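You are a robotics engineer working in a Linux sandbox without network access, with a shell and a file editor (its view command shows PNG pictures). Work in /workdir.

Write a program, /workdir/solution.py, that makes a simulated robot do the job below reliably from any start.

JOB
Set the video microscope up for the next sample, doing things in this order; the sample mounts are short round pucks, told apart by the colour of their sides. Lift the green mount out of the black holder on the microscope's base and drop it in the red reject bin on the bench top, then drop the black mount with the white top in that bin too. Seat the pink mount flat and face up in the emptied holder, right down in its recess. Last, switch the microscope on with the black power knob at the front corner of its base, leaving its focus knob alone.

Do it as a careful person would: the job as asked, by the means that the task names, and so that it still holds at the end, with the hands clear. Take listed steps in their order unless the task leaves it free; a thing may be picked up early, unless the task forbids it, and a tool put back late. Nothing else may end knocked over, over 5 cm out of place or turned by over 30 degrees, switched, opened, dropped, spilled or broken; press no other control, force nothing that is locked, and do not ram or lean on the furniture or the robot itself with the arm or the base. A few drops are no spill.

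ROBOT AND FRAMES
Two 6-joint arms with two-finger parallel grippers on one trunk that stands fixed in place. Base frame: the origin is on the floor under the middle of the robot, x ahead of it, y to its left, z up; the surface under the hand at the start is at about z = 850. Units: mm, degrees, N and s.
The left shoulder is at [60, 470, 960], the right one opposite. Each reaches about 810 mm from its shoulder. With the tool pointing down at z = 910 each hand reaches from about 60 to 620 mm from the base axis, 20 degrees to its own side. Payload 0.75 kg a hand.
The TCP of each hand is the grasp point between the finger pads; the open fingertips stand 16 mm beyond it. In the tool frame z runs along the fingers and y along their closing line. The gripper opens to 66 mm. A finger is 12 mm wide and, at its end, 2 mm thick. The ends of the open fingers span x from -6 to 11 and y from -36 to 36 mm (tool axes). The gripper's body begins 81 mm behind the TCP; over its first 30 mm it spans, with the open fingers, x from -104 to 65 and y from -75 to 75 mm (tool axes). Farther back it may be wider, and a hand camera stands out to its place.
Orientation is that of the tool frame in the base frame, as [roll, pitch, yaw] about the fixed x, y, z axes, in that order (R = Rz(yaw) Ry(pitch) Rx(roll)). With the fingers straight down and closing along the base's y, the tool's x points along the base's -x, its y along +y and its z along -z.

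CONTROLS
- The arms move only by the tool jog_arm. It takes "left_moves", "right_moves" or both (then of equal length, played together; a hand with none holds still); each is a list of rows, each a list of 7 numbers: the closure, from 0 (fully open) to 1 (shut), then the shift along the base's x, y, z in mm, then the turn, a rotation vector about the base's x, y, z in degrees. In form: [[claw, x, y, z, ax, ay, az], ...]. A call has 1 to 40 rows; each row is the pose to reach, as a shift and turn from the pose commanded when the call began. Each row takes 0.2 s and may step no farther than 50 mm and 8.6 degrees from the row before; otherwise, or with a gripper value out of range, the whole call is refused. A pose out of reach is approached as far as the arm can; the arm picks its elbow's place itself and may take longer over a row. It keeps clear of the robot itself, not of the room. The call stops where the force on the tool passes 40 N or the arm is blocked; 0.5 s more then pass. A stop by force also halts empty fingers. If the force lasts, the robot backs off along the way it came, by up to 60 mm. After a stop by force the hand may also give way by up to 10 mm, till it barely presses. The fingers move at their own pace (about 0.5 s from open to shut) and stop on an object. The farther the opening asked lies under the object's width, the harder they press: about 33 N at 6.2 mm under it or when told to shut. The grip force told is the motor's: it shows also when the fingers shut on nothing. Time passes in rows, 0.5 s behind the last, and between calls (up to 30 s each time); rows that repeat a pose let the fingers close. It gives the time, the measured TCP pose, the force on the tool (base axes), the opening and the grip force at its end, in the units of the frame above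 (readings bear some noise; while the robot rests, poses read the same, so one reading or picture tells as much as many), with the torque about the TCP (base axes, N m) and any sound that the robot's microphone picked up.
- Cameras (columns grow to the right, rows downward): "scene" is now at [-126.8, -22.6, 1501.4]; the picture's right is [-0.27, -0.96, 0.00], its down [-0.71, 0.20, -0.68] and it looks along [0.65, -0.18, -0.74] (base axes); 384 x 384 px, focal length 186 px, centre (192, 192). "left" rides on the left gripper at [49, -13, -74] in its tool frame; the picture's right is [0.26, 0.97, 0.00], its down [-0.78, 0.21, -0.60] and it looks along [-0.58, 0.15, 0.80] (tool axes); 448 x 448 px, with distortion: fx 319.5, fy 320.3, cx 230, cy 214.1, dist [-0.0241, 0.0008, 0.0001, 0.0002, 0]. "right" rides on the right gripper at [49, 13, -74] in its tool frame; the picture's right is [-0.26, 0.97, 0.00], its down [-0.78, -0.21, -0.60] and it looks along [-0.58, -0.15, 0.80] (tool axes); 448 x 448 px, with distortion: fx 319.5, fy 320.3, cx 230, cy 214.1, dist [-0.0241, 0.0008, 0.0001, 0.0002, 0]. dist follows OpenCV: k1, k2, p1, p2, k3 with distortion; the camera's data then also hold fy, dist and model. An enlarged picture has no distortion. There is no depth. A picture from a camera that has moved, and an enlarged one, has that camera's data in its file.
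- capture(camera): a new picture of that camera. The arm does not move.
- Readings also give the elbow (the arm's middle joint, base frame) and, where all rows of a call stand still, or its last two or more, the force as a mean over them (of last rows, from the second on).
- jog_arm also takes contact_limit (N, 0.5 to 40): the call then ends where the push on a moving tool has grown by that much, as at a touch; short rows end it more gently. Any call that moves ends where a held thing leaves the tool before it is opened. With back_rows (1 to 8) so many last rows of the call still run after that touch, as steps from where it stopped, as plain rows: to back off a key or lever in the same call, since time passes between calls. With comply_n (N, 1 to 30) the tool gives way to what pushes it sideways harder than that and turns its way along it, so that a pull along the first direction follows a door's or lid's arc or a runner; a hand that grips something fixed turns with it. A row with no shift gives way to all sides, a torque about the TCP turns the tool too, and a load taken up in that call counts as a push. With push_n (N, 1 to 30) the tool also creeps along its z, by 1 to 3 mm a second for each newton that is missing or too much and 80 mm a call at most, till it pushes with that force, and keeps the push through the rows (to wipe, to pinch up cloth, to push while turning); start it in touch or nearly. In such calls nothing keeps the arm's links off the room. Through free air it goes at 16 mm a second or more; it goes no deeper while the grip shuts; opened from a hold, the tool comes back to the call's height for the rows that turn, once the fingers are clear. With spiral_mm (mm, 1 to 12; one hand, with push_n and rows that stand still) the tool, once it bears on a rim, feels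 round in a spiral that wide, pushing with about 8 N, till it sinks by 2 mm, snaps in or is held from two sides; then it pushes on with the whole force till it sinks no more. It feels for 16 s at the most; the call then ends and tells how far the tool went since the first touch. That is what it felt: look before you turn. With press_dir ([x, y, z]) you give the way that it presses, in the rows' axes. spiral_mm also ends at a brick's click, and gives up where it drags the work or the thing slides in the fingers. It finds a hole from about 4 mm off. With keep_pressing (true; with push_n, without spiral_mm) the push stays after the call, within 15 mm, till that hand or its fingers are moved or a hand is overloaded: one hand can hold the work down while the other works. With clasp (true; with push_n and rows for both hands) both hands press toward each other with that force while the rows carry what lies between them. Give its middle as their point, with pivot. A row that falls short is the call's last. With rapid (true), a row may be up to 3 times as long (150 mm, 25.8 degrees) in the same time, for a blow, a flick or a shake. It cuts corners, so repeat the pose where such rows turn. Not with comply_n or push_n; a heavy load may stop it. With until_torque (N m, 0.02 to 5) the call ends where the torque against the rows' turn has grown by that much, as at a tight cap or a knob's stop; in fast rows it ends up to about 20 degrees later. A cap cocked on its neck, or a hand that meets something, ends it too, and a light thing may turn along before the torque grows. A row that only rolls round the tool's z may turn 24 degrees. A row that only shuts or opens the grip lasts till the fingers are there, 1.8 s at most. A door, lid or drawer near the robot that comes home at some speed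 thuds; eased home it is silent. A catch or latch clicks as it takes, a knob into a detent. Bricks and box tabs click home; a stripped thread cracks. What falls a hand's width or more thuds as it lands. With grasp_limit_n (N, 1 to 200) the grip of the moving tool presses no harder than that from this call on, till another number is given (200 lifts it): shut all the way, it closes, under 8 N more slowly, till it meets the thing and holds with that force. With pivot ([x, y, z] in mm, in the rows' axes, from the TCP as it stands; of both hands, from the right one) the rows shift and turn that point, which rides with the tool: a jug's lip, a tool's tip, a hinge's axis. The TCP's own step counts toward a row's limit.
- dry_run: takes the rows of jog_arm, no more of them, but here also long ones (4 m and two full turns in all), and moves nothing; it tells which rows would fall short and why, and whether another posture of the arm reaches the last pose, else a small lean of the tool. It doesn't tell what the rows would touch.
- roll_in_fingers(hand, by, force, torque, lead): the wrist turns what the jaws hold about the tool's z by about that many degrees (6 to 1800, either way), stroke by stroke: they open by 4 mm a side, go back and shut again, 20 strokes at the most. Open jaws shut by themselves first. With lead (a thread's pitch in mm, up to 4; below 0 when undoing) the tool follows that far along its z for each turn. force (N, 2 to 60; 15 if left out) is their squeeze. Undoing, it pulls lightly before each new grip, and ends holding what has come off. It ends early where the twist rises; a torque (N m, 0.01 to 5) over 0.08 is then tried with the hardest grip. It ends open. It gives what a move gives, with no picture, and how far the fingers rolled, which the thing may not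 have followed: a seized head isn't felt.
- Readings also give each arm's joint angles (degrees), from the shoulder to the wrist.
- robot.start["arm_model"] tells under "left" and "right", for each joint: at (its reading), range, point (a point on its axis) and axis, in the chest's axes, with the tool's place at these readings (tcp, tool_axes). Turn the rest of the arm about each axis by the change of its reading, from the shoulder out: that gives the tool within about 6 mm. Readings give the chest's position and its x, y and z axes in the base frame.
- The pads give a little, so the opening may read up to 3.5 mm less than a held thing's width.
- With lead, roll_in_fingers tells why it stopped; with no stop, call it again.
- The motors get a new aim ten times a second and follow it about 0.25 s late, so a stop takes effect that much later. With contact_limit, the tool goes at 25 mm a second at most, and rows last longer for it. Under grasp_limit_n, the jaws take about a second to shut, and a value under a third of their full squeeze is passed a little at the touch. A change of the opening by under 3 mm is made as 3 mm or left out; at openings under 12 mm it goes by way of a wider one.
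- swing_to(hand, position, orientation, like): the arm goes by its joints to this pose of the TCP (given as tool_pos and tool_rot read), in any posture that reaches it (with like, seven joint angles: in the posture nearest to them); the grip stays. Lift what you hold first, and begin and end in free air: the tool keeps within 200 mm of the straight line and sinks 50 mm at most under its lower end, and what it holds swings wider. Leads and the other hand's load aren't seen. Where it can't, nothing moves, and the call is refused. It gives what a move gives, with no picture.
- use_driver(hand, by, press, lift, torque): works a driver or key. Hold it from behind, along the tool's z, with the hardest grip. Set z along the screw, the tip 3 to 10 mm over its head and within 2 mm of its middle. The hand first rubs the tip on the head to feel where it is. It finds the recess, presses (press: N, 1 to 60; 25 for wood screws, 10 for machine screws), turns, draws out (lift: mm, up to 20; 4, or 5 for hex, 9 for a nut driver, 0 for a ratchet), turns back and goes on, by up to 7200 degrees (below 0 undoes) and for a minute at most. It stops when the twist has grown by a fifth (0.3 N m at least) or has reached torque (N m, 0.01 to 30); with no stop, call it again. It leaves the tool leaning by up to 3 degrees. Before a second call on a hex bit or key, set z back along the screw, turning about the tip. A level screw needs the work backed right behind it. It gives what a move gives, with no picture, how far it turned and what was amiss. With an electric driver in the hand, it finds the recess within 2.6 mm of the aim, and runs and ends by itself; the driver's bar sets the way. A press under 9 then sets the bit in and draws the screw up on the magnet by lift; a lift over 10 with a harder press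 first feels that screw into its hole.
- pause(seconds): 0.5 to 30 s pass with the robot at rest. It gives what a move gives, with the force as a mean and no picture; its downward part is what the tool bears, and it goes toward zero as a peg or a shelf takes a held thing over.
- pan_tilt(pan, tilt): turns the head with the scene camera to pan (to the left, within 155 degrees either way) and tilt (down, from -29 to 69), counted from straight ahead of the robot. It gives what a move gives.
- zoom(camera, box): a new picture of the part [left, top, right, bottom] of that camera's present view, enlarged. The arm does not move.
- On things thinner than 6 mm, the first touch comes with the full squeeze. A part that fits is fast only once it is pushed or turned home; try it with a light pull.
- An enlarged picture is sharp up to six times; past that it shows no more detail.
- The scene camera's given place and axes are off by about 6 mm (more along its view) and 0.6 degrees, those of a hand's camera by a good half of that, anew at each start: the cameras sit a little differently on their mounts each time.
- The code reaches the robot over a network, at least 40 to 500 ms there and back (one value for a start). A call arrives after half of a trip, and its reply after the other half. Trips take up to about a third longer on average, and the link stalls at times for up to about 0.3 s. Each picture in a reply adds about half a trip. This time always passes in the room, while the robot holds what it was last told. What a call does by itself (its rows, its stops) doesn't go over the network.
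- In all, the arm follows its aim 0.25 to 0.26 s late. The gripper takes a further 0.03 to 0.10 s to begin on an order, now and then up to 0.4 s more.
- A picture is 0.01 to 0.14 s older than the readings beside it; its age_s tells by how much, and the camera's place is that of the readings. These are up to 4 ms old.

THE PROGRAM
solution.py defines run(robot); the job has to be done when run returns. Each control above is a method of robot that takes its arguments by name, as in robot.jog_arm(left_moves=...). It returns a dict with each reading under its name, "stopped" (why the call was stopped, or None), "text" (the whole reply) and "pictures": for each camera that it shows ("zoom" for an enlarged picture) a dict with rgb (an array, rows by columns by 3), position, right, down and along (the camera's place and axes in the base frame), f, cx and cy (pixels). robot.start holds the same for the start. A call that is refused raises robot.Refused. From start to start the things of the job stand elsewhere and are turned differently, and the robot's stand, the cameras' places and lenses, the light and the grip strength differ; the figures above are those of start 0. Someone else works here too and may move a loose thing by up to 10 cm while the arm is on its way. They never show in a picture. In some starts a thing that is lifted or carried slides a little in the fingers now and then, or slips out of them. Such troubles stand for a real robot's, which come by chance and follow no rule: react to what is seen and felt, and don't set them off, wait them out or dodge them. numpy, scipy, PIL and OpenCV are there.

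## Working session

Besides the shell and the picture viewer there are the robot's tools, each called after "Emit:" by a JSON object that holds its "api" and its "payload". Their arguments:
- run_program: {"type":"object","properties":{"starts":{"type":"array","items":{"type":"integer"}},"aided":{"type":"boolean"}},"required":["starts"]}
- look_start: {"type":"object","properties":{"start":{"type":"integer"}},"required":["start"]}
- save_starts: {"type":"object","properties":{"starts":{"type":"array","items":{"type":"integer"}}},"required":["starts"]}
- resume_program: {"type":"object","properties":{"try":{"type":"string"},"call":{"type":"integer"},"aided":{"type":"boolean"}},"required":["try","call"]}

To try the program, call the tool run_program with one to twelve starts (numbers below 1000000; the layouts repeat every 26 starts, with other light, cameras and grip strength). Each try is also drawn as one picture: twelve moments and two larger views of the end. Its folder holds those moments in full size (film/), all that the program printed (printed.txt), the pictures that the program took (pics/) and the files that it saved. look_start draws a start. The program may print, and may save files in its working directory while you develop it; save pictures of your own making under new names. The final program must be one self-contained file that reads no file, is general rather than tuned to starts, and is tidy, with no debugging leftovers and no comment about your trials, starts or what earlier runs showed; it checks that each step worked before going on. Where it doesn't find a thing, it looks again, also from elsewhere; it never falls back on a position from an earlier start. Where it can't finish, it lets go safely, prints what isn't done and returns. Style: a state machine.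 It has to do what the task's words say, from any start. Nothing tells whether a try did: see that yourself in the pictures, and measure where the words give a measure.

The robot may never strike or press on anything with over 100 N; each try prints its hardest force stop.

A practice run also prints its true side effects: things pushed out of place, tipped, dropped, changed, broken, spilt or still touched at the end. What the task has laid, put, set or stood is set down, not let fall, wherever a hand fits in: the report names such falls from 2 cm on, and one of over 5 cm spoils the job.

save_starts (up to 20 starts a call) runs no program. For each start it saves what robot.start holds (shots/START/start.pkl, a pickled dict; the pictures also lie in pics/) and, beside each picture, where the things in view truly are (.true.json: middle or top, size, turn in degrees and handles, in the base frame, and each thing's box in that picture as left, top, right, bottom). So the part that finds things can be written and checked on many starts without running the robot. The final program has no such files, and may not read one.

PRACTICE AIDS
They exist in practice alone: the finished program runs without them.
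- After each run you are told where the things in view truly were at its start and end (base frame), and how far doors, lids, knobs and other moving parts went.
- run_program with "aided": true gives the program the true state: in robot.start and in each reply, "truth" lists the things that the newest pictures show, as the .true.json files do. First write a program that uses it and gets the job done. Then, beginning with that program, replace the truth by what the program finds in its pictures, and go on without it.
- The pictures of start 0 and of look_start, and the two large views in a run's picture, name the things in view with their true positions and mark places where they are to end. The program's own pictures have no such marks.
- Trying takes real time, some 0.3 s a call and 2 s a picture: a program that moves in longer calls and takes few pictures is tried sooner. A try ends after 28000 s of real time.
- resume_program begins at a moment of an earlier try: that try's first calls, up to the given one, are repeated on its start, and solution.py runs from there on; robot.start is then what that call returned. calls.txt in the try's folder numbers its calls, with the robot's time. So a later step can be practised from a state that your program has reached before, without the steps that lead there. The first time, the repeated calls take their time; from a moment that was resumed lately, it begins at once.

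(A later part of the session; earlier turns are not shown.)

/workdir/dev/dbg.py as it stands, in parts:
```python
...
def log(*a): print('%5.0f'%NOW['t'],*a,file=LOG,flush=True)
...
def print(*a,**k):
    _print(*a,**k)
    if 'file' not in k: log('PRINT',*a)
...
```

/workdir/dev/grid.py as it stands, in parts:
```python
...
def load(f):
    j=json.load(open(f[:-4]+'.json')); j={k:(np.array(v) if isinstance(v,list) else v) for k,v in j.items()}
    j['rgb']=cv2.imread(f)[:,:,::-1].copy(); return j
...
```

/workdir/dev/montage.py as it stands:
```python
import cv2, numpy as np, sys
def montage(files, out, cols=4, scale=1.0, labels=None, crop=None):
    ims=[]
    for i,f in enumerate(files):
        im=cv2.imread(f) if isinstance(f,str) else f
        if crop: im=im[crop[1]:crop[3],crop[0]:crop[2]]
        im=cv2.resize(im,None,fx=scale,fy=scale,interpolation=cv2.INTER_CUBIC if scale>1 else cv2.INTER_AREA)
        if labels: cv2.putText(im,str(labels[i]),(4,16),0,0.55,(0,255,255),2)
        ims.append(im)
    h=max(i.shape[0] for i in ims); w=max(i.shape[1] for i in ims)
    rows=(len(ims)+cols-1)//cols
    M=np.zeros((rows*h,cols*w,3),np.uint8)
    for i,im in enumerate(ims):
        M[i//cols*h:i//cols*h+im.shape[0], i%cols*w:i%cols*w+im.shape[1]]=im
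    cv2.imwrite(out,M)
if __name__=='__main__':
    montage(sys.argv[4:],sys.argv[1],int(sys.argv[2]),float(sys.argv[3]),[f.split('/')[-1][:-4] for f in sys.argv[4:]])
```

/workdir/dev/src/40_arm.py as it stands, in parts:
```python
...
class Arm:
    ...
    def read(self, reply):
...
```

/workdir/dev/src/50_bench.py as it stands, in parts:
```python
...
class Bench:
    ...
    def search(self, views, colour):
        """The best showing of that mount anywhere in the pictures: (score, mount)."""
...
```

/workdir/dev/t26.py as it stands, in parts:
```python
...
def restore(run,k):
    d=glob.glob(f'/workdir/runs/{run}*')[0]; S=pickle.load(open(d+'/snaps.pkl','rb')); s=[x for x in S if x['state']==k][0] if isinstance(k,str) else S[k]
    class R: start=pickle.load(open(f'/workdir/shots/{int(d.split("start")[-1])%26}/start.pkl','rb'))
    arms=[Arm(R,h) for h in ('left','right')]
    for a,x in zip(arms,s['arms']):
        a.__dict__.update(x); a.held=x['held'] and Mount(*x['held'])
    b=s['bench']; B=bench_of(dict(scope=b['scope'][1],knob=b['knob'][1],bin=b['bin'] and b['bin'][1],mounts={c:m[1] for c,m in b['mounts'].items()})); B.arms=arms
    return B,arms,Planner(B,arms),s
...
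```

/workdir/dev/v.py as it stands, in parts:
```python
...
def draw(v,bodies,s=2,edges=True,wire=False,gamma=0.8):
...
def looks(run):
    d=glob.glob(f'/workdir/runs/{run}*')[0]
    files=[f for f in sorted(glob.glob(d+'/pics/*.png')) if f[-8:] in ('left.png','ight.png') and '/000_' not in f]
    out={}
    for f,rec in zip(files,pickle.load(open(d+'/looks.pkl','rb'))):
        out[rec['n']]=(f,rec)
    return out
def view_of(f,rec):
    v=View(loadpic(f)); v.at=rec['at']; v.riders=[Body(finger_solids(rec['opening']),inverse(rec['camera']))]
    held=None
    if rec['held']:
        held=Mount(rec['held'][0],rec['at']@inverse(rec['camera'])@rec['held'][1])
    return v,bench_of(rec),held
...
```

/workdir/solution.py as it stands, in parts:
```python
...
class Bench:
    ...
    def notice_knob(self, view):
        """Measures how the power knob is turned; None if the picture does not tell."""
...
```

Emit:
{"api": "run_program", "payload": {"starts": [0,1,2,4,5,6,9,12], "aided": true}}

```text
start 0: the program ran to its end; ended at 331 s after 198 calls; force stops 0; side effects: none; picture: runs/016_start0/film.png
truly, at the start (base frame, mm): rough mount middle [590.0, -20.0, 904.0], turned 0.0 degrees; micrograph bench reject bin top [409.0, -351.0, 853.0], turned 175.0 degrees; rough mount middle [310.0, -61.0, 863.0], turned 145.0 degrees; polished mount middle [361.0, -188.0, 863.0], turned -54.0 degrees; video microscope stage top [590.0, -20.0, 891.0], turned -90.0 degrees; video microscope power switch middle [490.0, 50.0, 896.0], turned to 0.0 degrees (shut 0.0, open 90.0); polisher speed dial middle [455.0, 305.0, 951.0], turned to 0.0 degrees (shut 0.0, open 120.0); reject bin middle [410.0, -341.0, 900.0], turned 175.0 degrees; video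 microscope capture button middle [490.0, -190.0, 892.0], slid to -0.0 (shut 0.0, open 5.0); polisher wheel middle [620.0, 430.0, 949.0], turned to 0.0 degrees (shut 0.0, open 360.0); video microscope focus dial middle [590.0, -140.0, 896.0], turned to 0.0 degrees (shut 0.0, open 120.0); housing dryer heat dial middle [470.0, -515.0, 951.0], turned to 0.0 degrees (shut 0.0, open 120.0); polished mount middle [380.0, 150.0, 863.0], turned 0.0 degrees
truly, at the end (base frame, mm): rough mount middle [400.0, -348.0, 872.0], turned -68.0 degrees; micrograph bench reject bin top [409.0, -351.0, 853.0], turned 175.0 degrees; rough mount middle [416.0, -295.0, 866.0], turned 108.0 degrees; polished mount middle [589.0, -22.0, 904.0], turned 55.0 degrees; video microscope stage top [590.0, -20.0, 891.0], turned -90.0 degrees; video microscope power switch middle [490.0, 50.0, 896.0], turned to 90.0 degrees (shut 0.0, open 90.0); housing dryer heat dial middle [470.0, -515.0, 951.0], turned to 0.0 degrees (shut 0.0, open 120.0); housing dryer lid middle [590.0, -650.0, 991.0], turned to -0.0 degrees (shut 0.0, open 85.0); reject bin middle [410.0, -341.0, 900.0], turned 175.0 degrees; polisher speed dial middle [455.0, 305.0, 951.0], turned to 0.0 degrees (shut 0.0, open 120.0); polisher wheel middle [620.0, 430.0, 949.0], turned to 0.0 degrees (shut 0.0, open 360.0)
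truly, parts that move: video microscope power switch turns from 0 (shut) to 90 (open) degrees: 0 at the start, 0 to 90 on the way, 90 at the end; polisher speed dial turns from 0 (shut) to 120 (open) degrees: 0 at the start, 0 to 0 on the way, 0 at the end; video microscope capture button slides from 0 (shut) to 5 (open) mm: -0 at the start, -0 to -0 on the way, -0 at the end; polisher wheel turns from 0 (shut) to 360 (open) degrees: 0 at the start, 0 to 0 on the way, 0 at the end; video microscope focus dial turns from 0 (shut) to 120 (open) degrees: 0 at the start, 0 to 0 on the way, 0 at the end; housing dryer heat dial turns from 0 (shut) to 120 (open) degrees: 0 at the start, 0 to 0 on the way, 0 at the end; housing dryer lid turns from 0 (shut) to 85 (open) degrees: -0 at the start, -0 to -0 on the way, -0 at the end; micrograph bench left drawer slides from 0 (shut) to 340 (open) mm: 0 at the start, 0 to 0 on the way, 0 at the end
SEAT: the pink mount slipped out of the fingers
The job is done.

start 1: the program ran to its end; ended at 487 s after 242 calls; force stops 0; side effects: none; picture: runs/016_start1/film.png
truly, at the start (base frame, mm): rough mount middle [590.0, -20.0, 904.0], turned 0.0 degrees; micrograph bench reject bin top [518.0, -367.0, 853.0], turned 81.0 degrees; rough mount middle [359.0, -175.0, 863.0], turned -171.0 degrees; polished mount middle [372.0, -369.0, 863.0], turned 159.0 degrees; video microscope stage top [590.0, -20.0, 891.0], turned -90.0 degrees; video microscope power switch middle [490.0, 50.0, 896.0], turned to 0.0 degrees (shut 0.0, open 90.0); polisher speed dial middle [455.0, 305.0, 951.0], turned to 0.0 degrees (shut 0.0, open 120.0); video microscope capture button middle [490.0, -190.0, 892.0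], slid to -0.0 (shut 0.0, open 5.0); reject bin middle [528.0, -369.0, 900.0], turned 81.0 degrees; polisher wheel middle [620.0, 430.0, 949.0], turned to 0.0 degrees (shut 0.0, open 360.0); video microscope focus dial middle [590.0, -140.0, 896.0], turned to 0.0 degrees (shut 0.0, open 120.0); housing dryer heat dial middle [470.0, -515.0, 951.0], turned to 0.0 degrees (shut 0.0, open 120.0); polished mount middle [380.0, 150.0, 863.0], turned 0.0 degrees
truly, at the end (base frame, mm): rough mount middle [481.0, -365.0, 866.0], turned -18.0 degrees; micrograph bench reject bin top [519.0, -368.0, 853.0], turned 80.0 degrees; rough mount middle [546.0, -370.0, 872.0], turned 78.0 degrees; polished mount middle [588.0, -21.0, 904.0], turned -93.0 degrees; video microscope stage top [590.0, -20.0, 891.0], turned -90.0 degrees; video microscope power switch middle [490.0, 50.0, 896.0], turned to 90.0 degrees (shut 0.0, open 90.0); housing dryer heat dial middle [470.0, -515.0, 951.0], turned to 0.0 degrees (shut 0.0, open 120.0); housing dryer lid middle [590.0, -650.0, 991.0], turned to -0.0 degrees (shut 0.0, open 85.0); polisher speed dial middle [455.0, 305.0, 951.0], turned to 0.0 degrees (shut 0.0, open 120.0); polisher wheel middle [620.0, 430.0, 949.0], turned to 0.0 degrees (shut 0.0, open 360.0); reject bin middle [529.0, -369.0, 900.0], turned 80.0 degrees
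truly, parts that move: video microscope power switch turns from 0 (shut) to 90 (open) degrees: 0 at the start, 0 to 90 on the way, 90 at the end; polisher speed dial turns from 0 (shut) to 120 (open) degrees: 0 at the start, 0 to 0 on the way, 0 at the end; video microscope capture button slides from 0 (shut) to 5 (open) mm: -0 at the start, -0 to -0 on the way, -0 at the end; polisher wheel turns from 0 (shut) to 360 (open) degrees: 0 at the start, 0 to 0 on the way, 0 at the end; video microscope focus dial turns from 0 (shut) to 120 (open) degrees: 0 at the start, 0 to 0 on the way, 0 at the end; housing dryer heat dial turns from 0 (shut) to 120 (open) degrees: 0 at the start, 0 to 0 on the way, 0 at the end; housing dryer lid turns from 0 (shut) to 85 (open) degrees: -0 at the start, -0 to -0 on the way, -0 at the end; micrograph bench left drawer slides from 0 (shut) to 340 (open) mm: 0 at the start, 0 to 0 on the way, 0 at the end
SEAT: the pink mount slipped out of the fingers
The job is done.

start 2: the program ran to its end; ended at 539 s after 284 calls; force stops 0; side effects: none; picture: runs/016_start2/film.png
truly, at the start (base frame, mm): rough mount middle [590.0, 280.0, 904.0], turned 0.0 degrees; rough mount middle [332.0, 90.0, 863.0], turned -38.0 degrees; polished mount middle [412.0, 64.0, 863.0], turned -106.0 degrees; video microscope stage top [590.0, 280.0, 891.0], turned -90.0 degrees; video microscope power switch middle [490.0, 350.0, 896.0], turned to 0.0 degrees (shut 0.0, open 90.0); video microscope capture button middle [490.0, 110.0, 892.0], slid to -0.0 (shut 0.0, open 5.0); housing dryer lid middle [590.0, -350.0, 991.0], turned to -0.0 degrees (shut 0.0, open 85.0); housing dryer heat dial middle [470.0, -215.0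, 951.0], turned to 0.0 degrees (shut 0.0, open 120.0); polished mount middle [380.0, 450.0, 863.0], turned 0.0 degrees; video microscope focus dial middle [590.0, 160.0, 896.0], turned to 0.0 degrees (shut 0.0, open 120.0)
truly, at the end (base frame, mm): rough mount middle [572.0, -67.0, 866.0], turned -48.0 degrees; polished mount middle [588.0, 282.0, 904.0], turned -159.0 degrees; video microscope stage top [590.0, 280.0, 891.0], turned -90.0 degrees; video microscope power switch middle [490.0, 350.0, 896.0], turned to 90.0 degrees (shut 0.0, open 90.0); polisher speed dial middle [455.0, 605.0, 951.0], turned to 0.0 degrees (shut 0.0, open 120.0); polished mount middle [380.0, 450.0, 863.0], turned 0.0 degrees; housing dryer lid middle [590.0, -350.0, 991.0], turned to -0.0 degrees (shut 0.0, open 85.0); polisher wheel middle [620.0, 730.0, 949.0], turned to 0.0 degrees (shut 0.0, open 360.0); housing dryer heat dial middle [470.0, -215.0, 951.0], turned to 0.0 degrees (shut 0.0, open 120.0)
truly, parts that move: video microscope power switch turns from 0 (shut) to 90 (open) degrees: 0 at the start, 0 to 90 on the way, 90 at the end; video microscope capture button slides from 0 (shut) to 5 (open) mm: -0 at the start, -0 to -0 on the way, -0 at the end; housing dryer lid turns from 0 (shut) to 85 (open) degrees: -0 at the start, -0 to -0 on the way, -0 at the end; housing dryer heat dial turns from 0 (shut) to 120 (open) degrees: 0 at the start, 0 to 0 on the way, 0 at the end; video microscope focus dial turns from 0 (shut) to 120 (open) degrees: 0 at the start, 0 to 0 on the way, 0 at the end; polisher wheel turns from 0 (shut) to 360 (open) degrees: 0 at the start, 0 to 0 on the way, 0 at the end; polisher speed dial turns from 0 (shut) to 120 (open) degrees: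 0 at the start, 0 to 0 on the way, 0 at the end; micrograph bench left drawer slides from 0 (shut) to 340 (open) mm: 0 at the start, 0 to 0 on the way, 0 at the end
PICK: the pink mount is no longer there
SEAT: the pink mount slipped out of the fingers
The job is done.

start 4: the program ran to its end; ended at 333 s after 192 calls; force stops 0; side effects: none; picture: runs/016_start4/film.png
truly, at the start (base frame, mm): rough mount middle [590.0, -20.0, 904.0], turned 0.0 degrees; micrograph bench reject bin top [516.0, -346.0, 853.0], turned -108.0 degrees; rough mount middle [296.0, -115.0, 863.0], turned 104.0 degrees; polished mount middle [315.0, -188.0, 863.0], turned 119.0 degrees; video microscope stage top [590.0, -20.0, 891.0], turned -90.0 degrees; video microscope power switch middle [490.0, 50.0, 896.0], turned to 0.0 degrees (shut 0.0, open 90.0); polisher speed dial middle [455.0, 305.0, 951.0], turned to 0.0 degrees (shut 0.0, open 120.0); polisher wheel middle [620.0, 430.0, 949.0], turned to 0.0 degrees (shut 0.0, open 360.0); video microscope capture button middle [490.0, -190.0, 892.0], slid to -0.0 (shut 0.0, open 5.0); reject bin middle [507.0, -343.0, 900.0], turned -108.0 degrees; video microscope focus dial middle [590.0, -140.0, 896.0], turned to 0.0 degrees (shut 0.0, open 120.0); housing dryer heat dial middle [470.0, -515.0, 951.0], turned to 0.0 degrees (shut 0.0, open 120.0); micrograph bench left drawer middle [451.0, 340.0, 741.0], slid to 0.0 (shut 0.0, open 340.0); polished mount middle [380.0, 150.0, 863.0], turned 0.0 degrees
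truly, at the end (base frame, mm): rough mount middle [482.0, -353.0, 866.0], turned 34.0 degrees; micrograph bench reject bin top [516.0, -346.0, 853.0], turned -108.0 degrees; rough mount middle [542.0, -358.0, 866.0], turned 118.0 degrees; polished mount middle [588.0, -19.0, 904.0], turned 168.0 degrees; video microscope stage top [590.0, -20.0, 891.0], turned -90.0 degrees; video microscope power switch middle [490.0, 50.0, 896.0], turned to 90.0 degrees (shut 0.0, open 90.0); housing dryer heat dial middle [470.0, -515.0, 951.0], turned to 0.0 degrees (shut 0.0, open 120.0); housing dryer lid middle [590.0, -650.0, 991.0], turned to -0.0 degrees (shut 0.0, open 85.0); polisher speed dial middle [455.0, 305.0, 951.0], turned to 0.0 degrees (shut 0.0, open 120.0); polisher wheel middle [620.0, 430.0, 949.0], turned to 0.0 degrees (shut 0.0, open 360.0); reject bin middle [507.0, -343.0, 900.0], turned -108.0 degrees
truly, parts that move: video microscope power switch turns from 0 (shut) to 90 (open) degrees: 0 at the start, 0 to 90 on the way, 90 at the end; polisher speed dial turns from 0 (shut) to 120 (open) degrees: 0 at the start, 0 to 0 on the way, 0 at the end; polisher wheel turns from 0 (shut) to 360 (open) degrees: 0 at the start, 0 to 0 on the way, 0 at the end; video microscope capture button slides from 0 (shut) to 5 (open) mm: -0 at the start, -0 to -0 on the way, -0 at the end; video microscope focus dial turns from 0 (shut) to 120 (open) degrees: 0 at the start, 0 to 0 on the way, 0 at the end; housing dryer heat dial turns from 0 (shut) to 120 (open) degrees: 0 at the start, 0 to 0 on the way, 0 at the end; micrograph bench left drawer slides from 0 (shut) to 340 (open) mm: 0 at the start, 0 to 0 on the way, 0 at the end; housing dryer lid turns from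 0 (shut) to 85 (open) degrees: -0 at the start, -0 to -0 on the way, -0 at the end
DROP: the green mount slipped out of the fingers
The job is done.

start 5: the program ran to its end; ended at 530 s after 269 calls; force stops 0; side effects: puck on the floor; picture: runs/016_start5/film.png
truly, at the start (base frame, mm): rough mount middle [690.0, 180.0, 904.0], turned 0.0 degrees; micrograph bench reject bin top [539.0, -185.0, 853.0], turned -70.0 degrees; rough mount middle [467.0, 51.0, 863.0], turned 150.0 degrees; polished mount middle [502.0, -13.0, 863.0], turned 57.0 degrees; video microscope stage top [690.0, 180.0, 891.0], turned -90.0 degrees; video microscope power switch middle [590.0, 250.0, 896.0], turned to 0.0 degrees (shut 0.0, open 90.0); polished mount middle [480.0, 350.0, 863.0], turned 0.0 degrees; reject bin middle [530.0, -188.0, 900.0], turned -70.0 degrees; video microscope capture button middle [590.0, 10.0, 892.0], slid to -0.0 (shut 0.0, open 5.0); housing dryer heat dial middle [570.0, -315.0, 951.0], turned to 0.0 degrees (shut 0.0, open 120.0)
truly, at the end (base frame, mm): rough mount middle [494.0, -213.0, 866.0], turned -130.0 degrees; micrograph bench reject bin top [537.0, -185.0, 853.0], turned -70.0 degrees; polished mount middle [502.0, -13.0, 863.0], turned 57.0 degrees; video microscope stage top [690.0, 180.0, 891.0], turned -90.0 degrees; video microscope power switch middle [590.0, 250.0, 896.0], turned to 0.0 degrees (shut 0.0, open 90.0); polisher speed dial middle [555.0, 505.0, 951.0], turned to 0.0 degrees (shut 0.0, open 120.0); polished mount middle [480.0, 350.0, 863.0], turned 0.0 degrees; housing dryer heat dial middle [570.0, -315.0, 951.0], turned to 0.0 degrees (shut 0.0, open 120.0)
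truly, parts that move: video microscope power switch turns from 0 (shut) to 90 (open) degrees: 0 at the start, 0 to 0 on the way, 0 at the end; video microscope capture button slides from 0 (shut) to 5 (open) mm: -0 at the start, -0 to -0 on the way, -0 at the end; housing dryer heat dial turns from 0 (shut) to 120 (open) degrees: 0 at the start, 0 to 0 on the way, 0 at the end; polisher speed dial turns from 0 (shut) to 120 (open) degrees: 0 at the start, 0 to 0 on the way, 0 at the end; video microscope focus dial turns from 0 (shut) to 120 (open) degrees: 0 at the start, 0 to 0 on the way, 0 at the end; micrograph bench left drawer slides from 0 (shut) to 340 (open) mm: 0 at the start, 0 to 0 on the way, 0 at the end; polisher wheel turns from 0 (shut) to 360 (open) degrees: 0 at the start, 0 to 0 on the way, 0 at the end; housing dryer lid turns from 0 (shut) to 85 (open) degrees: -0 at the start, -0 to -0 on the way, -0 at the end
DROP: the black mount slipped out of the fingers
CHECK_BIN: the black mount is not to be seen in the bin
CHECK_BIN: the black mount is not to be seen in the bin
CHECK_BIN: the black mount is not to be seen in the bin
CHECK_BIN: the black mount is not to be seen in the bin
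Not done: the black mount is not in the reject bin; the pink mount is not seated in the holder; the microscope is not switched on.

start 6: the program ran to its end; ended at 320 s after 201 calls; force stops 0; side effects: none; picture: runs/016_start6/film.png
truly, at the start (base frame, mm): rough mount middle [590.0, 180.0, 904.0], turned 0.0 degrees; micrograph bench reject bin top [470.0, -180.0, 853.0], turned 90.0 degrees; rough mount middle [403.0, 80.0, 863.0], turned 93.0 degrees; polished mount middle [383.0, -42.0, 863.0], turned -176.0 degrees; video microscope stage top [590.0, 180.0, 891.0], turned -90.0 degrees; video microscope power switch middle [490.0, 250.0, 896.0], turned to 0.0 degrees (shut 0.0, open 90.0); polished mount middle [380.0, 350.0, 863.0], turned 0.0 degrees; video microscope capture button middle [490.0, 10.0, 892.0], slid to -0.0 (shut 0.0, open 5.0); reject bin middle [480.0, -180.0, 900.0], turned 90.0 degrees; housing dryer heat dial middle [470.0, -315.0, 951.0], turned to 0.0 degrees (shut 0.0, open 120.0); polisher speed dial middle [455.0, 505.0, 951.0], turned to 0.0 degrees (shut 0.0, open 120.0); video microscope focus dial middle [590.0, 60.0, 896.0], turned to 0.0 degrees (shut 0.0, open 120.0)
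truly, at the end (base frame, mm): rough mount middle [450.0, -190.0, 872.0], turned 36.0 degrees; micrograph bench reject bin top [470.0, -180.0, 853.0], turned 90.0 degrees; rough mount middle [476.0, -225.0, 875.0], turned -176.0 degrees; polished mount middle [589.0, 181.0, 904.0], turned 117.0 degrees; video microscope stage top [590.0, 180.0, 891.0], turned -90.0 degrees; video microscope power switch middle [490.0, 250.0, 896.0], turned to 90.0 degrees (shut 0.0, open 90.0); polisher speed dial middle [455.0, 505.0, 951.0], turned to 0.0 degrees (shut 0.0, open 120.0); housing dryer lid middle [590.0, -450.0, 991.0], turned to -0.0 degrees (shut 0.0, open 85.0); housing dryer heat dial middle [470.0, -315.0, 951.0], turned to 0.0 degrees (shut 0.0, open 120.0); polished mount middle [380.0, 350.0, 863.0], turned 0.0 degrees; polisher wheel middle [620.0, 630.0, 949.0], turned to 0.0 degrees (shut 0.0, open 360.0)
truly, parts that move: video microscope power switch turns from 0 (shut) to 90 (open) degrees: 0 at the start, 0 to 90 on the way, 90 at the end; video microscope capture button slides from 0 (shut) to 5 (open) mm: -0 at the start, -0 to -0 on the way, -0 at the end; housing dryer heat dial turns from 0 (shut) to 120 (open) degrees: 0 at the start, 0 to 0 on the way, 0 at the end; polisher speed dial turns from 0 (shut) to 120 (open) degrees: 0 at the start, 0 to 0 on the way, 0 at the end; video microscope focus dial turns from 0 (shut) to 120 (open) degrees: 0 at the start, 0 to 0 on the way, 0 at the end; polisher wheel turns from 0 (shut) to 360 (open) degrees: 0 at the start, 0 to 0 on the way, 0 at the end; housing dryer lid turns from 0 (shut) to 85 (open) degrees: -0 at the start, -0 to -0 on the way, -0 at the end; micrograph bench left drawer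 slides from 0 (shut) to 340 (open) mm: 0 at the start, 0 to 0 on the way, 0 at the end
SET_DOWN: the green mount slipped out of the fingers
The job is done.

start 9: the program ran to its end; ended at 312 s after 199 calls; force stops 0; side effects: none; picture: runs/016_start9/film.png
truly, at the start (base frame, mm): rough mount middle [590.0, -20.0, 904.0], turned 0.0 degrees; micrograph bench reject bin top [387.0, -349.0, 853.0], turned 100.0 degrees; rough mount middle [351.0, -93.0, 863.0], turned -33.0 degrees; polished mount middle [377.0, -187.0, 863.0], turned 146.0 degrees; video microscope stage top [590.0, -20.0, 891.0], turned -90.0 degrees; video microscope power switch middle [490.0, 50.0, 896.0], turned to 0.0 degrees (shut 0.0, open 90.0); polished mount middle [380.0, 150.0, 863.0], turned 0.0 degrees; video microscope capture button middle [490.0, -190.0, 892.0], slid to -0.0 (shut 0.0, open 5.0); reject bin middle [397.0, -347.0, 900.0], turned 100.0 degrees; polisher speed dial middle [455.0, 305.0, 951.0], turned to 0.0 degrees (shut 0.0, open 120.0); video microscope focus dial middle [590.0, -140.0, 896.0], turned to 0.0 degrees (shut 0.0, open 120.0); housing dryer heat dial middle [470.0, -515.0, 951.0], turned to 0.0 degrees (shut 0.0, open 120.0)
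truly, at the end (base frame, mm): micrograph bench reject bin top [387.0, -349.0, 853.0], turned 100.0 degrees; rough mount middle [361.0, -353.0, 872.0], turned -70.0 degrees; polished mount middle [591.0, -20.0, 904.0], turned 171.0 degrees; video microscope stage top [590.0, -20.0, 891.0], turned -90.0 degrees; video microscope power switch middle [490.0, 50.0, 896.0], turned to 90.0 degrees (shut 0.0, open 90.0); housing dryer heat dial middle [470.0, -515.0, 951.0], turned to 0.0 degrees (shut 0.0, open 120.0); housing dryer lid middle [590.0, -650.0, 991.0], turned to -0.0 degrees (shut 0.0, open 85.0); reject bin middle [397.0, -347.0, 900.0], turned 100.0 degrees; polisher speed dial middle [455.0, 305.0, 951.0], turned to 0.0 degrees (shut 0.0, open 120.0); polisher wheel middle [620.0, 430.0, 949.0], turned to 0.0 degrees (shut 0.0, open 360.0)
truly, parts that move: video microscope power switch turns from 0 (shut) to 90 (open) degrees: 0 at the start, 0 to 90 on the way, 90 at the end; video microscope capture button slides from 0 (shut) to 5 (open) mm: -0 at the start, -0 to -0 on the way, -0 at the end; polisher speed dial turns from 0 (shut) to 120 (open) degrees: 0 at the start, 0 to 0 on the way, 0 at the end; video microscope focus dial turns from 0 (shut) to 120 (open) degrees: 0 at the start, 0 to 0 on the way, 0 at the end; housing dryer heat dial turns from 0 (shut) to 120 (open) degrees: 0 at the start, 0 to 0 on the way, 0 at the end; polisher wheel turns from 0 (shut) to 360 (open) degrees: 0 at the start, 0 to 0 on the way, 0 at the end; housing dryer lid turns from 0 (shut) to 85 (open) degrees: -0 at the start, -0 to -0 on the way, -0 at the end; micrograph bench left drawer slides from 0 (shut) to 340 (open) mm: 0 at the start, 0 to 0 on the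 way, 0 at the end
SEAT: the pink mount slipped out of the fingers
The job is done.

start 12: the program ran to its end; ended at 390 s after 236 calls; force stops 0; side effects: none; picture: runs/016_start12/film.png
truly, at the start (base frame, mm): rough mount middle [690.0, 180.0, 904.0], turned 0.0 degrees; micrograph bench reject bin top [570.0, -180.0, 853.0], turned 90.0 degrees; rough mount middle [415.0, 165.0, 863.0], turned -141.0 degrees; polished mount middle [483.0, -42.0, 863.0], turned 23.0 degrees; video microscope stage top [690.0, 180.0, 891.0], turned -90.0 degrees; video microscope power switch middle [590.0, 250.0, 896.0], turned to 0.0 degrees (shut 0.0, open 90.0); polished mount middle [480.0, 350.0, 863.0], turned 0.0 degrees; reject bin middle [580.0, -180.0, 900.0], turned 90.0 degrees; video microscope capture button middle [590.0, 10.0, 892.0], slid to -0.0 (shut 0.0, open 5.0); housing dryer heat dial middle [570.0, -315.0, 951.0], turned to 0.0 degrees (shut 0.0, open 120.0); polisher speed dial middle [555.0, 505.0, 951.0], turned to 0.0 degrees (shut 0.0, open 120.0)
truly, at the end (base frame, mm): rough mount middle [606.0, -174.0, 872.0], turned -82.0 degrees; polished mount middle [689.0, 180.0, 904.0], turned -14.0 degrees; video microscope stage top [690.0, 180.0, 891.0], turned -90.0 degrees; video microscope power switch middle [590.0, 250.0, 896.0], turned to 90.0 degrees (shut 0.0, open 90.0); polisher speed dial middle [555.0, 505.0, 951.0], turned to 0.0 degrees (shut 0.0, open 120.0); polished mount middle [480.0, 350.0, 863.0], turned 0.0 degrees; housing dryer heat dial middle [570.0, -315.0, 951.0], turned to 0.0 degrees (shut 0.0, open 120.0)
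truly, parts that move: video microscope power switch turns from 0 (shut) to 90 (open) degrees: 0 at the start, 0 to 90 on the way, 90 at the end; video microscope capture button slides from 0 (shut) to 5 (open) mm: -0 at the start, -0 to -0 on the way, -0 at the end; housing dryer heat dial turns from 0 (shut) to 120 (open) degrees: 0 at the start, 0 to 0 on the way, 0 at the end; polisher speed dial turns from 0 (shut) to 120 (open) degrees: 0 at the start, 0 to 0 on the way, 0 at the end; video microscope focus dial turns from 0 (shut) to 120 (open) degrees: 0 at the start, 0 to 0 on the way, 0 at the end; micrograph bench left drawer slides from 0 (shut) to 340 (open) mm: 0 at the start, 0 to 0 on the way, 0 at the end; polisher wheel turns from 0 (shut) to 360 (open) degrees: 0 at the start, 0 to 0 on the way, 0 at the end; housing dryer lid turns from 0 (shut) to 85 (open) degrees: -0 at the start, -0 to -0 on the way, -0 at the end
SEAT: the pink mount slipped out of the fingers
The job is done.
```

```bash
cd /workdir/dev; python3 - <<'P'
import glob,re,pickle,json
for n in (1,2,12,9,0):
    d=f'/workdir/runs/016_start{n}'; L=pickle.load(open(d+'/looks.pkl','rb')); prev=None; out=''
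    for r in L:
        for t in r['truth'] or []:
            if t['name']=='polished mount' and abs(t['yaw'])+t['tilt']>0:
                k=(round(t['tilt']/10),round(t['centre'][2]/20))
                if k!=prev: out+=' #%d t%s z%d'%(r['n'],t['tilt'],t['centre'][2])
                prev=k
    print(n,out)
    txt=open(d+'/log.txt').read(); txt=txt[txt.index('INJECT drop'):]
    print('   ',' | '.join(re.sub(r'\s+',' ',l[6:])[:64] for l in txt.split('\n') if re.search('route|PRINT|scan|seated|STOP',l)))
P
```

```text
1  #14 t0 z863 #119 t0 z922 #137 t90 z869 #156 t90 z902 #161 t0 z920 #164 t0 z894 #167 t1 z876 #170 t0 z863 #192 t1 z928 #195 t1 z957 #200 t0 z934 #204 t0 z917 #210 t0 z904
    PRINT SEAT: the pink mount slipped out of the fingers |  scan scope [578.9 -21.5 850. ] ['blue [370.1 148.2 863. ] z1.00 |  route left holder c12.8 az39 t60 58.0 [345. 106.5 874.7] |  route left bench c21.4 az-170 t30 58.0 [333.9 106.7 873.1] |  route left holder c13.1 az-26 t60 58.0 [ 324.6 -121.4 873.5] |  seated#214 True | PRINT The job is done.
2  #14 t0 z863 #135 t0 z920 #153 t90 z869 #165 t90 z928 #176 t90 z901 #179 t90 z882 #182 t90 z869 #206 t90 z940 #210 t1 z948 #213 t1 z904 #216 t1 z875 #219 t1 z863 #239 t0 z922 #245 t1 z959 #248 t0 z934 #251 t0 z916 #257 t0 z904
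    PRINT SEAT: the pink mount slipped out of the fingers |  scan scope [587.9 275.5 850. ] ['blue [378.6 445.6 862.9] z1.00 |  route left holder c11.0 az-131 t60 58.0 [313.2 97.3 874.7] |  route left bench c18.4 az-135 t50 58.0 [344.2 179.9 873.6] |  route left holder c11.5 az55 t60 58.0 [387.3 233.9 874.1] |  seated#261 True | PRINT The job is done.
12  #14 t0 z863 #155 t1 z925 #172 t0 z863 #186 t0 z924 #192 t0 z963 #196 t1 z933 #200 t0 z916 #209 t1 z904
    PRINT SEAT: the pink mount slipped out of the fingers |  scan scope [689.8 177.3 850. ] ['blue [476.1 343.6 862.7] z1.00 |  route left holder c12.2 az-100 t60 58.0 [450.2 -17.2 874.7] |  seated#213 True | PRINT The job is done.
9  #14 t0 z863 #126 t1 z927 #142 t0 z898 #155 t0 z959 #163 t1 z938 #168 t1 z918 #171 t1 z904
    PRINT SEAT: the pink mount slipped out of the fingers |  scan scope [596. -18.2 850. ] ['blue [386.5 152.2 863. ] z1.000 |  route right holder c11.0 az-1 t60 58.0 [474. -15.3 909.6] |  seated#175 True | PRINT The job is done.
0  #14 t0 z863 #122 t0 z916 #137 t0 z863 #152 t1 z923 #158 t1 z962 #161 t0 z934 #164 t0 z916 #170 t0 z904
    PRINT SEAT: the pink mount slipped out of the fingers |  scan scope [587.8 -21.5 850. ] ['blue [377.3 145.3 862.8] z1.00 |  route right holder c11.9 az-36 t60 58.0 [ 302.5 -129.8 874.7] |  seated#174 True | PRINT The job is done.
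```

```bash
cd /workdir/dev; grep -n 'look#' ../runs/016_start12/log.txt | sed -n '24,60p' | cut -c1-30 | awk '{print $3}' | tr '\n' ' '; cat > t33.py <<'P'
exec(open('/workdir/dev/v.py').read())
ims=[];lab=[]
for a in sys.argv[1:]:
    run,ns=a.split(':'); L=looks(run)
    for n in ns.split(','):
        n=max(L) if n=='e' else min(k for k in L if k>=int(n)); v,B,h=view_of(*L[n]); ims.append(cv2.resize(draw(v,[],1.),(300,300))); lab.append(run[9:]+':%d'%n)
montage(ims,'m.png',4,labels=lab)
P
python3 t33.py 016_start12:172,176,213,218 016_start1:137,170,214,220 016_start2:153,219,261,266
```

```text
look#116 look#122 look#127 look#134 look#141 look#147 look#150 look#155 look#172 look#178 look#181 look#186 look#192 look#196 look#200 look#203 look#206 look#209 look#213 look#220 look#223 look#225 look#227 look#235 
```

View /workdir/dev/m.png

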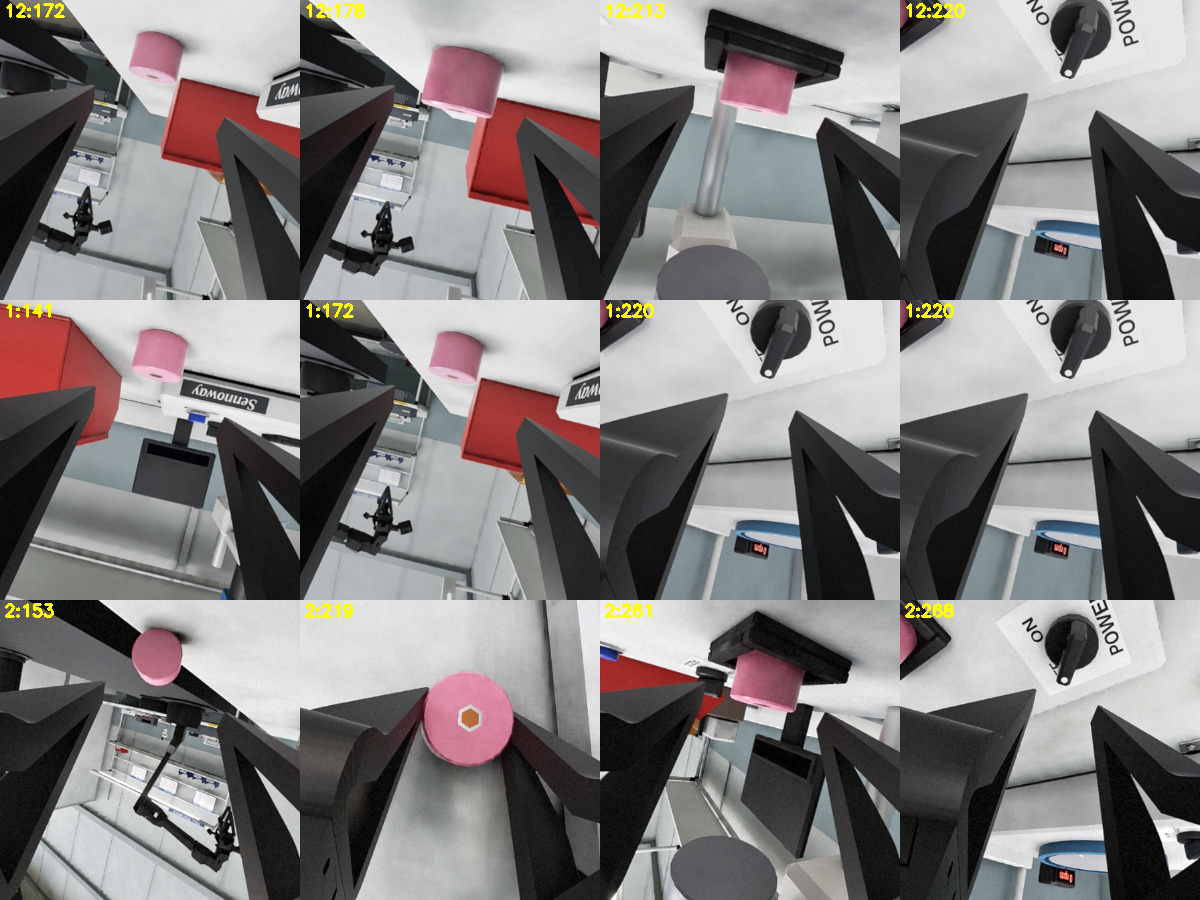

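```bash
cd /workdir/dev; sed -i "s#d=glob.glob(f'/workdir/runs/{run}\*')\[0\]#d=(glob.glob(f'/workdir/runs/{run}')+sorted(glob.glob(f'/workdir/runs/{run}*')))[0]#" v.py t26.py; cat > t34.py <<'P'
exec(open('/workdir/dev/v.py').read())
import re
for d in sorted(glob.glob('/workdir/runs/01[456]_*')):
    run=d.split('/')[-1]; txt=open(d+'/log.txt').read()
    if '== SWITCH_ON' not in txt: continue
    first=re.search(r'knob#\d+ (\S+)',txt)[1]
    txt=txt[txt.index('== SWITCH_ON'):]; L=looks(run); out=''
    for n in re.findall(r'look#(\d+)',txt)[:5]:
        v,B,h=view_of(*L[int(n)]); a=B.notice_knob(v); out+=' %s'%(a and round(a))
    print(run[2:].replace('_start',':'),first[:4],out,end=' || ')
P
python3 t34.py; cat > unused.py <<'P'
import ast,re,collections
s=open('/workdir/solution.py').read().split('# ---- development')[0]
t=ast.parse(s); names=set()
for n in ast.walk(t):
    if isinstance(n,(ast.FunctionDef,ast.ClassDef)): names.add(n.name)
    elif isinstance(n,ast.Name) and isinstance(n.ctx,ast.Store): names.add(n.id)
    elif isinstance(n,ast.Attribute) and isinstance(n.ctx,ast.Store): names.add(n.attr)
    elif isinstance(n,ast.arg): names.add(n.arg)
print([n for n in sorted(names) if len(re.findall(r'\b'+n+r'\b',s))<2]); print(max(map(len,s.split('\n'))),[i+1 for i,l in enumerate(s.split('\n')) if len(l)>120],s.count('\n'))
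P
python3 unused.py
```

```text
4:10 45.1  47 43 46 44 None || 4:11 42.7  43 48 44 45 None || 4:12 46.2  47 45 48 48 -45 || 4:14 45.6  47 48 48 48 -44 || 4:15 41.2  42 44 43 44 43 || 4:16 44.1  47 47 48 48 -46 || 4:17 45.0  44 45 47 46 -45 || 4:18 45.7  44 44 47 46 -41 || 4:8 44.6  44 45 44 44 -42 || 4:9 45.1  47 47 48 48 -47 || 5:11 42.7  45 45 44 47 None || 5:13 44.2  44 48 44 45 -45 || 5:15 41.3  43 49 44 44 -44 || 5:20 46.3  43 44 44 44 -41 || 5:21 44.7  42 44 44 44 -46 || 5:22 39.9  46 44 45 47 -46 || 5:23 46.1  46 47 47 46 -43 || 5:24 44.9  45 46 48 47 -45 || 5:25 45.0  42 45 45 45 None || 5:3 46.4  46 47 47 47 -47 || 5:7 41.0  42 49 49 49 -44 || 6:0 41.2  41 47 48 44 -42 || 6:1 45.6  42 44 45 45 -42 || 6:12 46.4  47 48 47 47 -48 || 6:2 45.0  46 47 47 47 -46 || 6:4 45.6  46 44 44 44 -44 || 6:6 45.0  45 46 44 44 -43 || 6:9 45.0  46 48 48 48 -47 || ['calibrate', 'carry', 'check_bin', 'finish', 'give_up', 'pick', 'plan', 'recover', 'survey', 'switch_on']
126 [311, 1157, 1320, 1396, 1441] 1888
```

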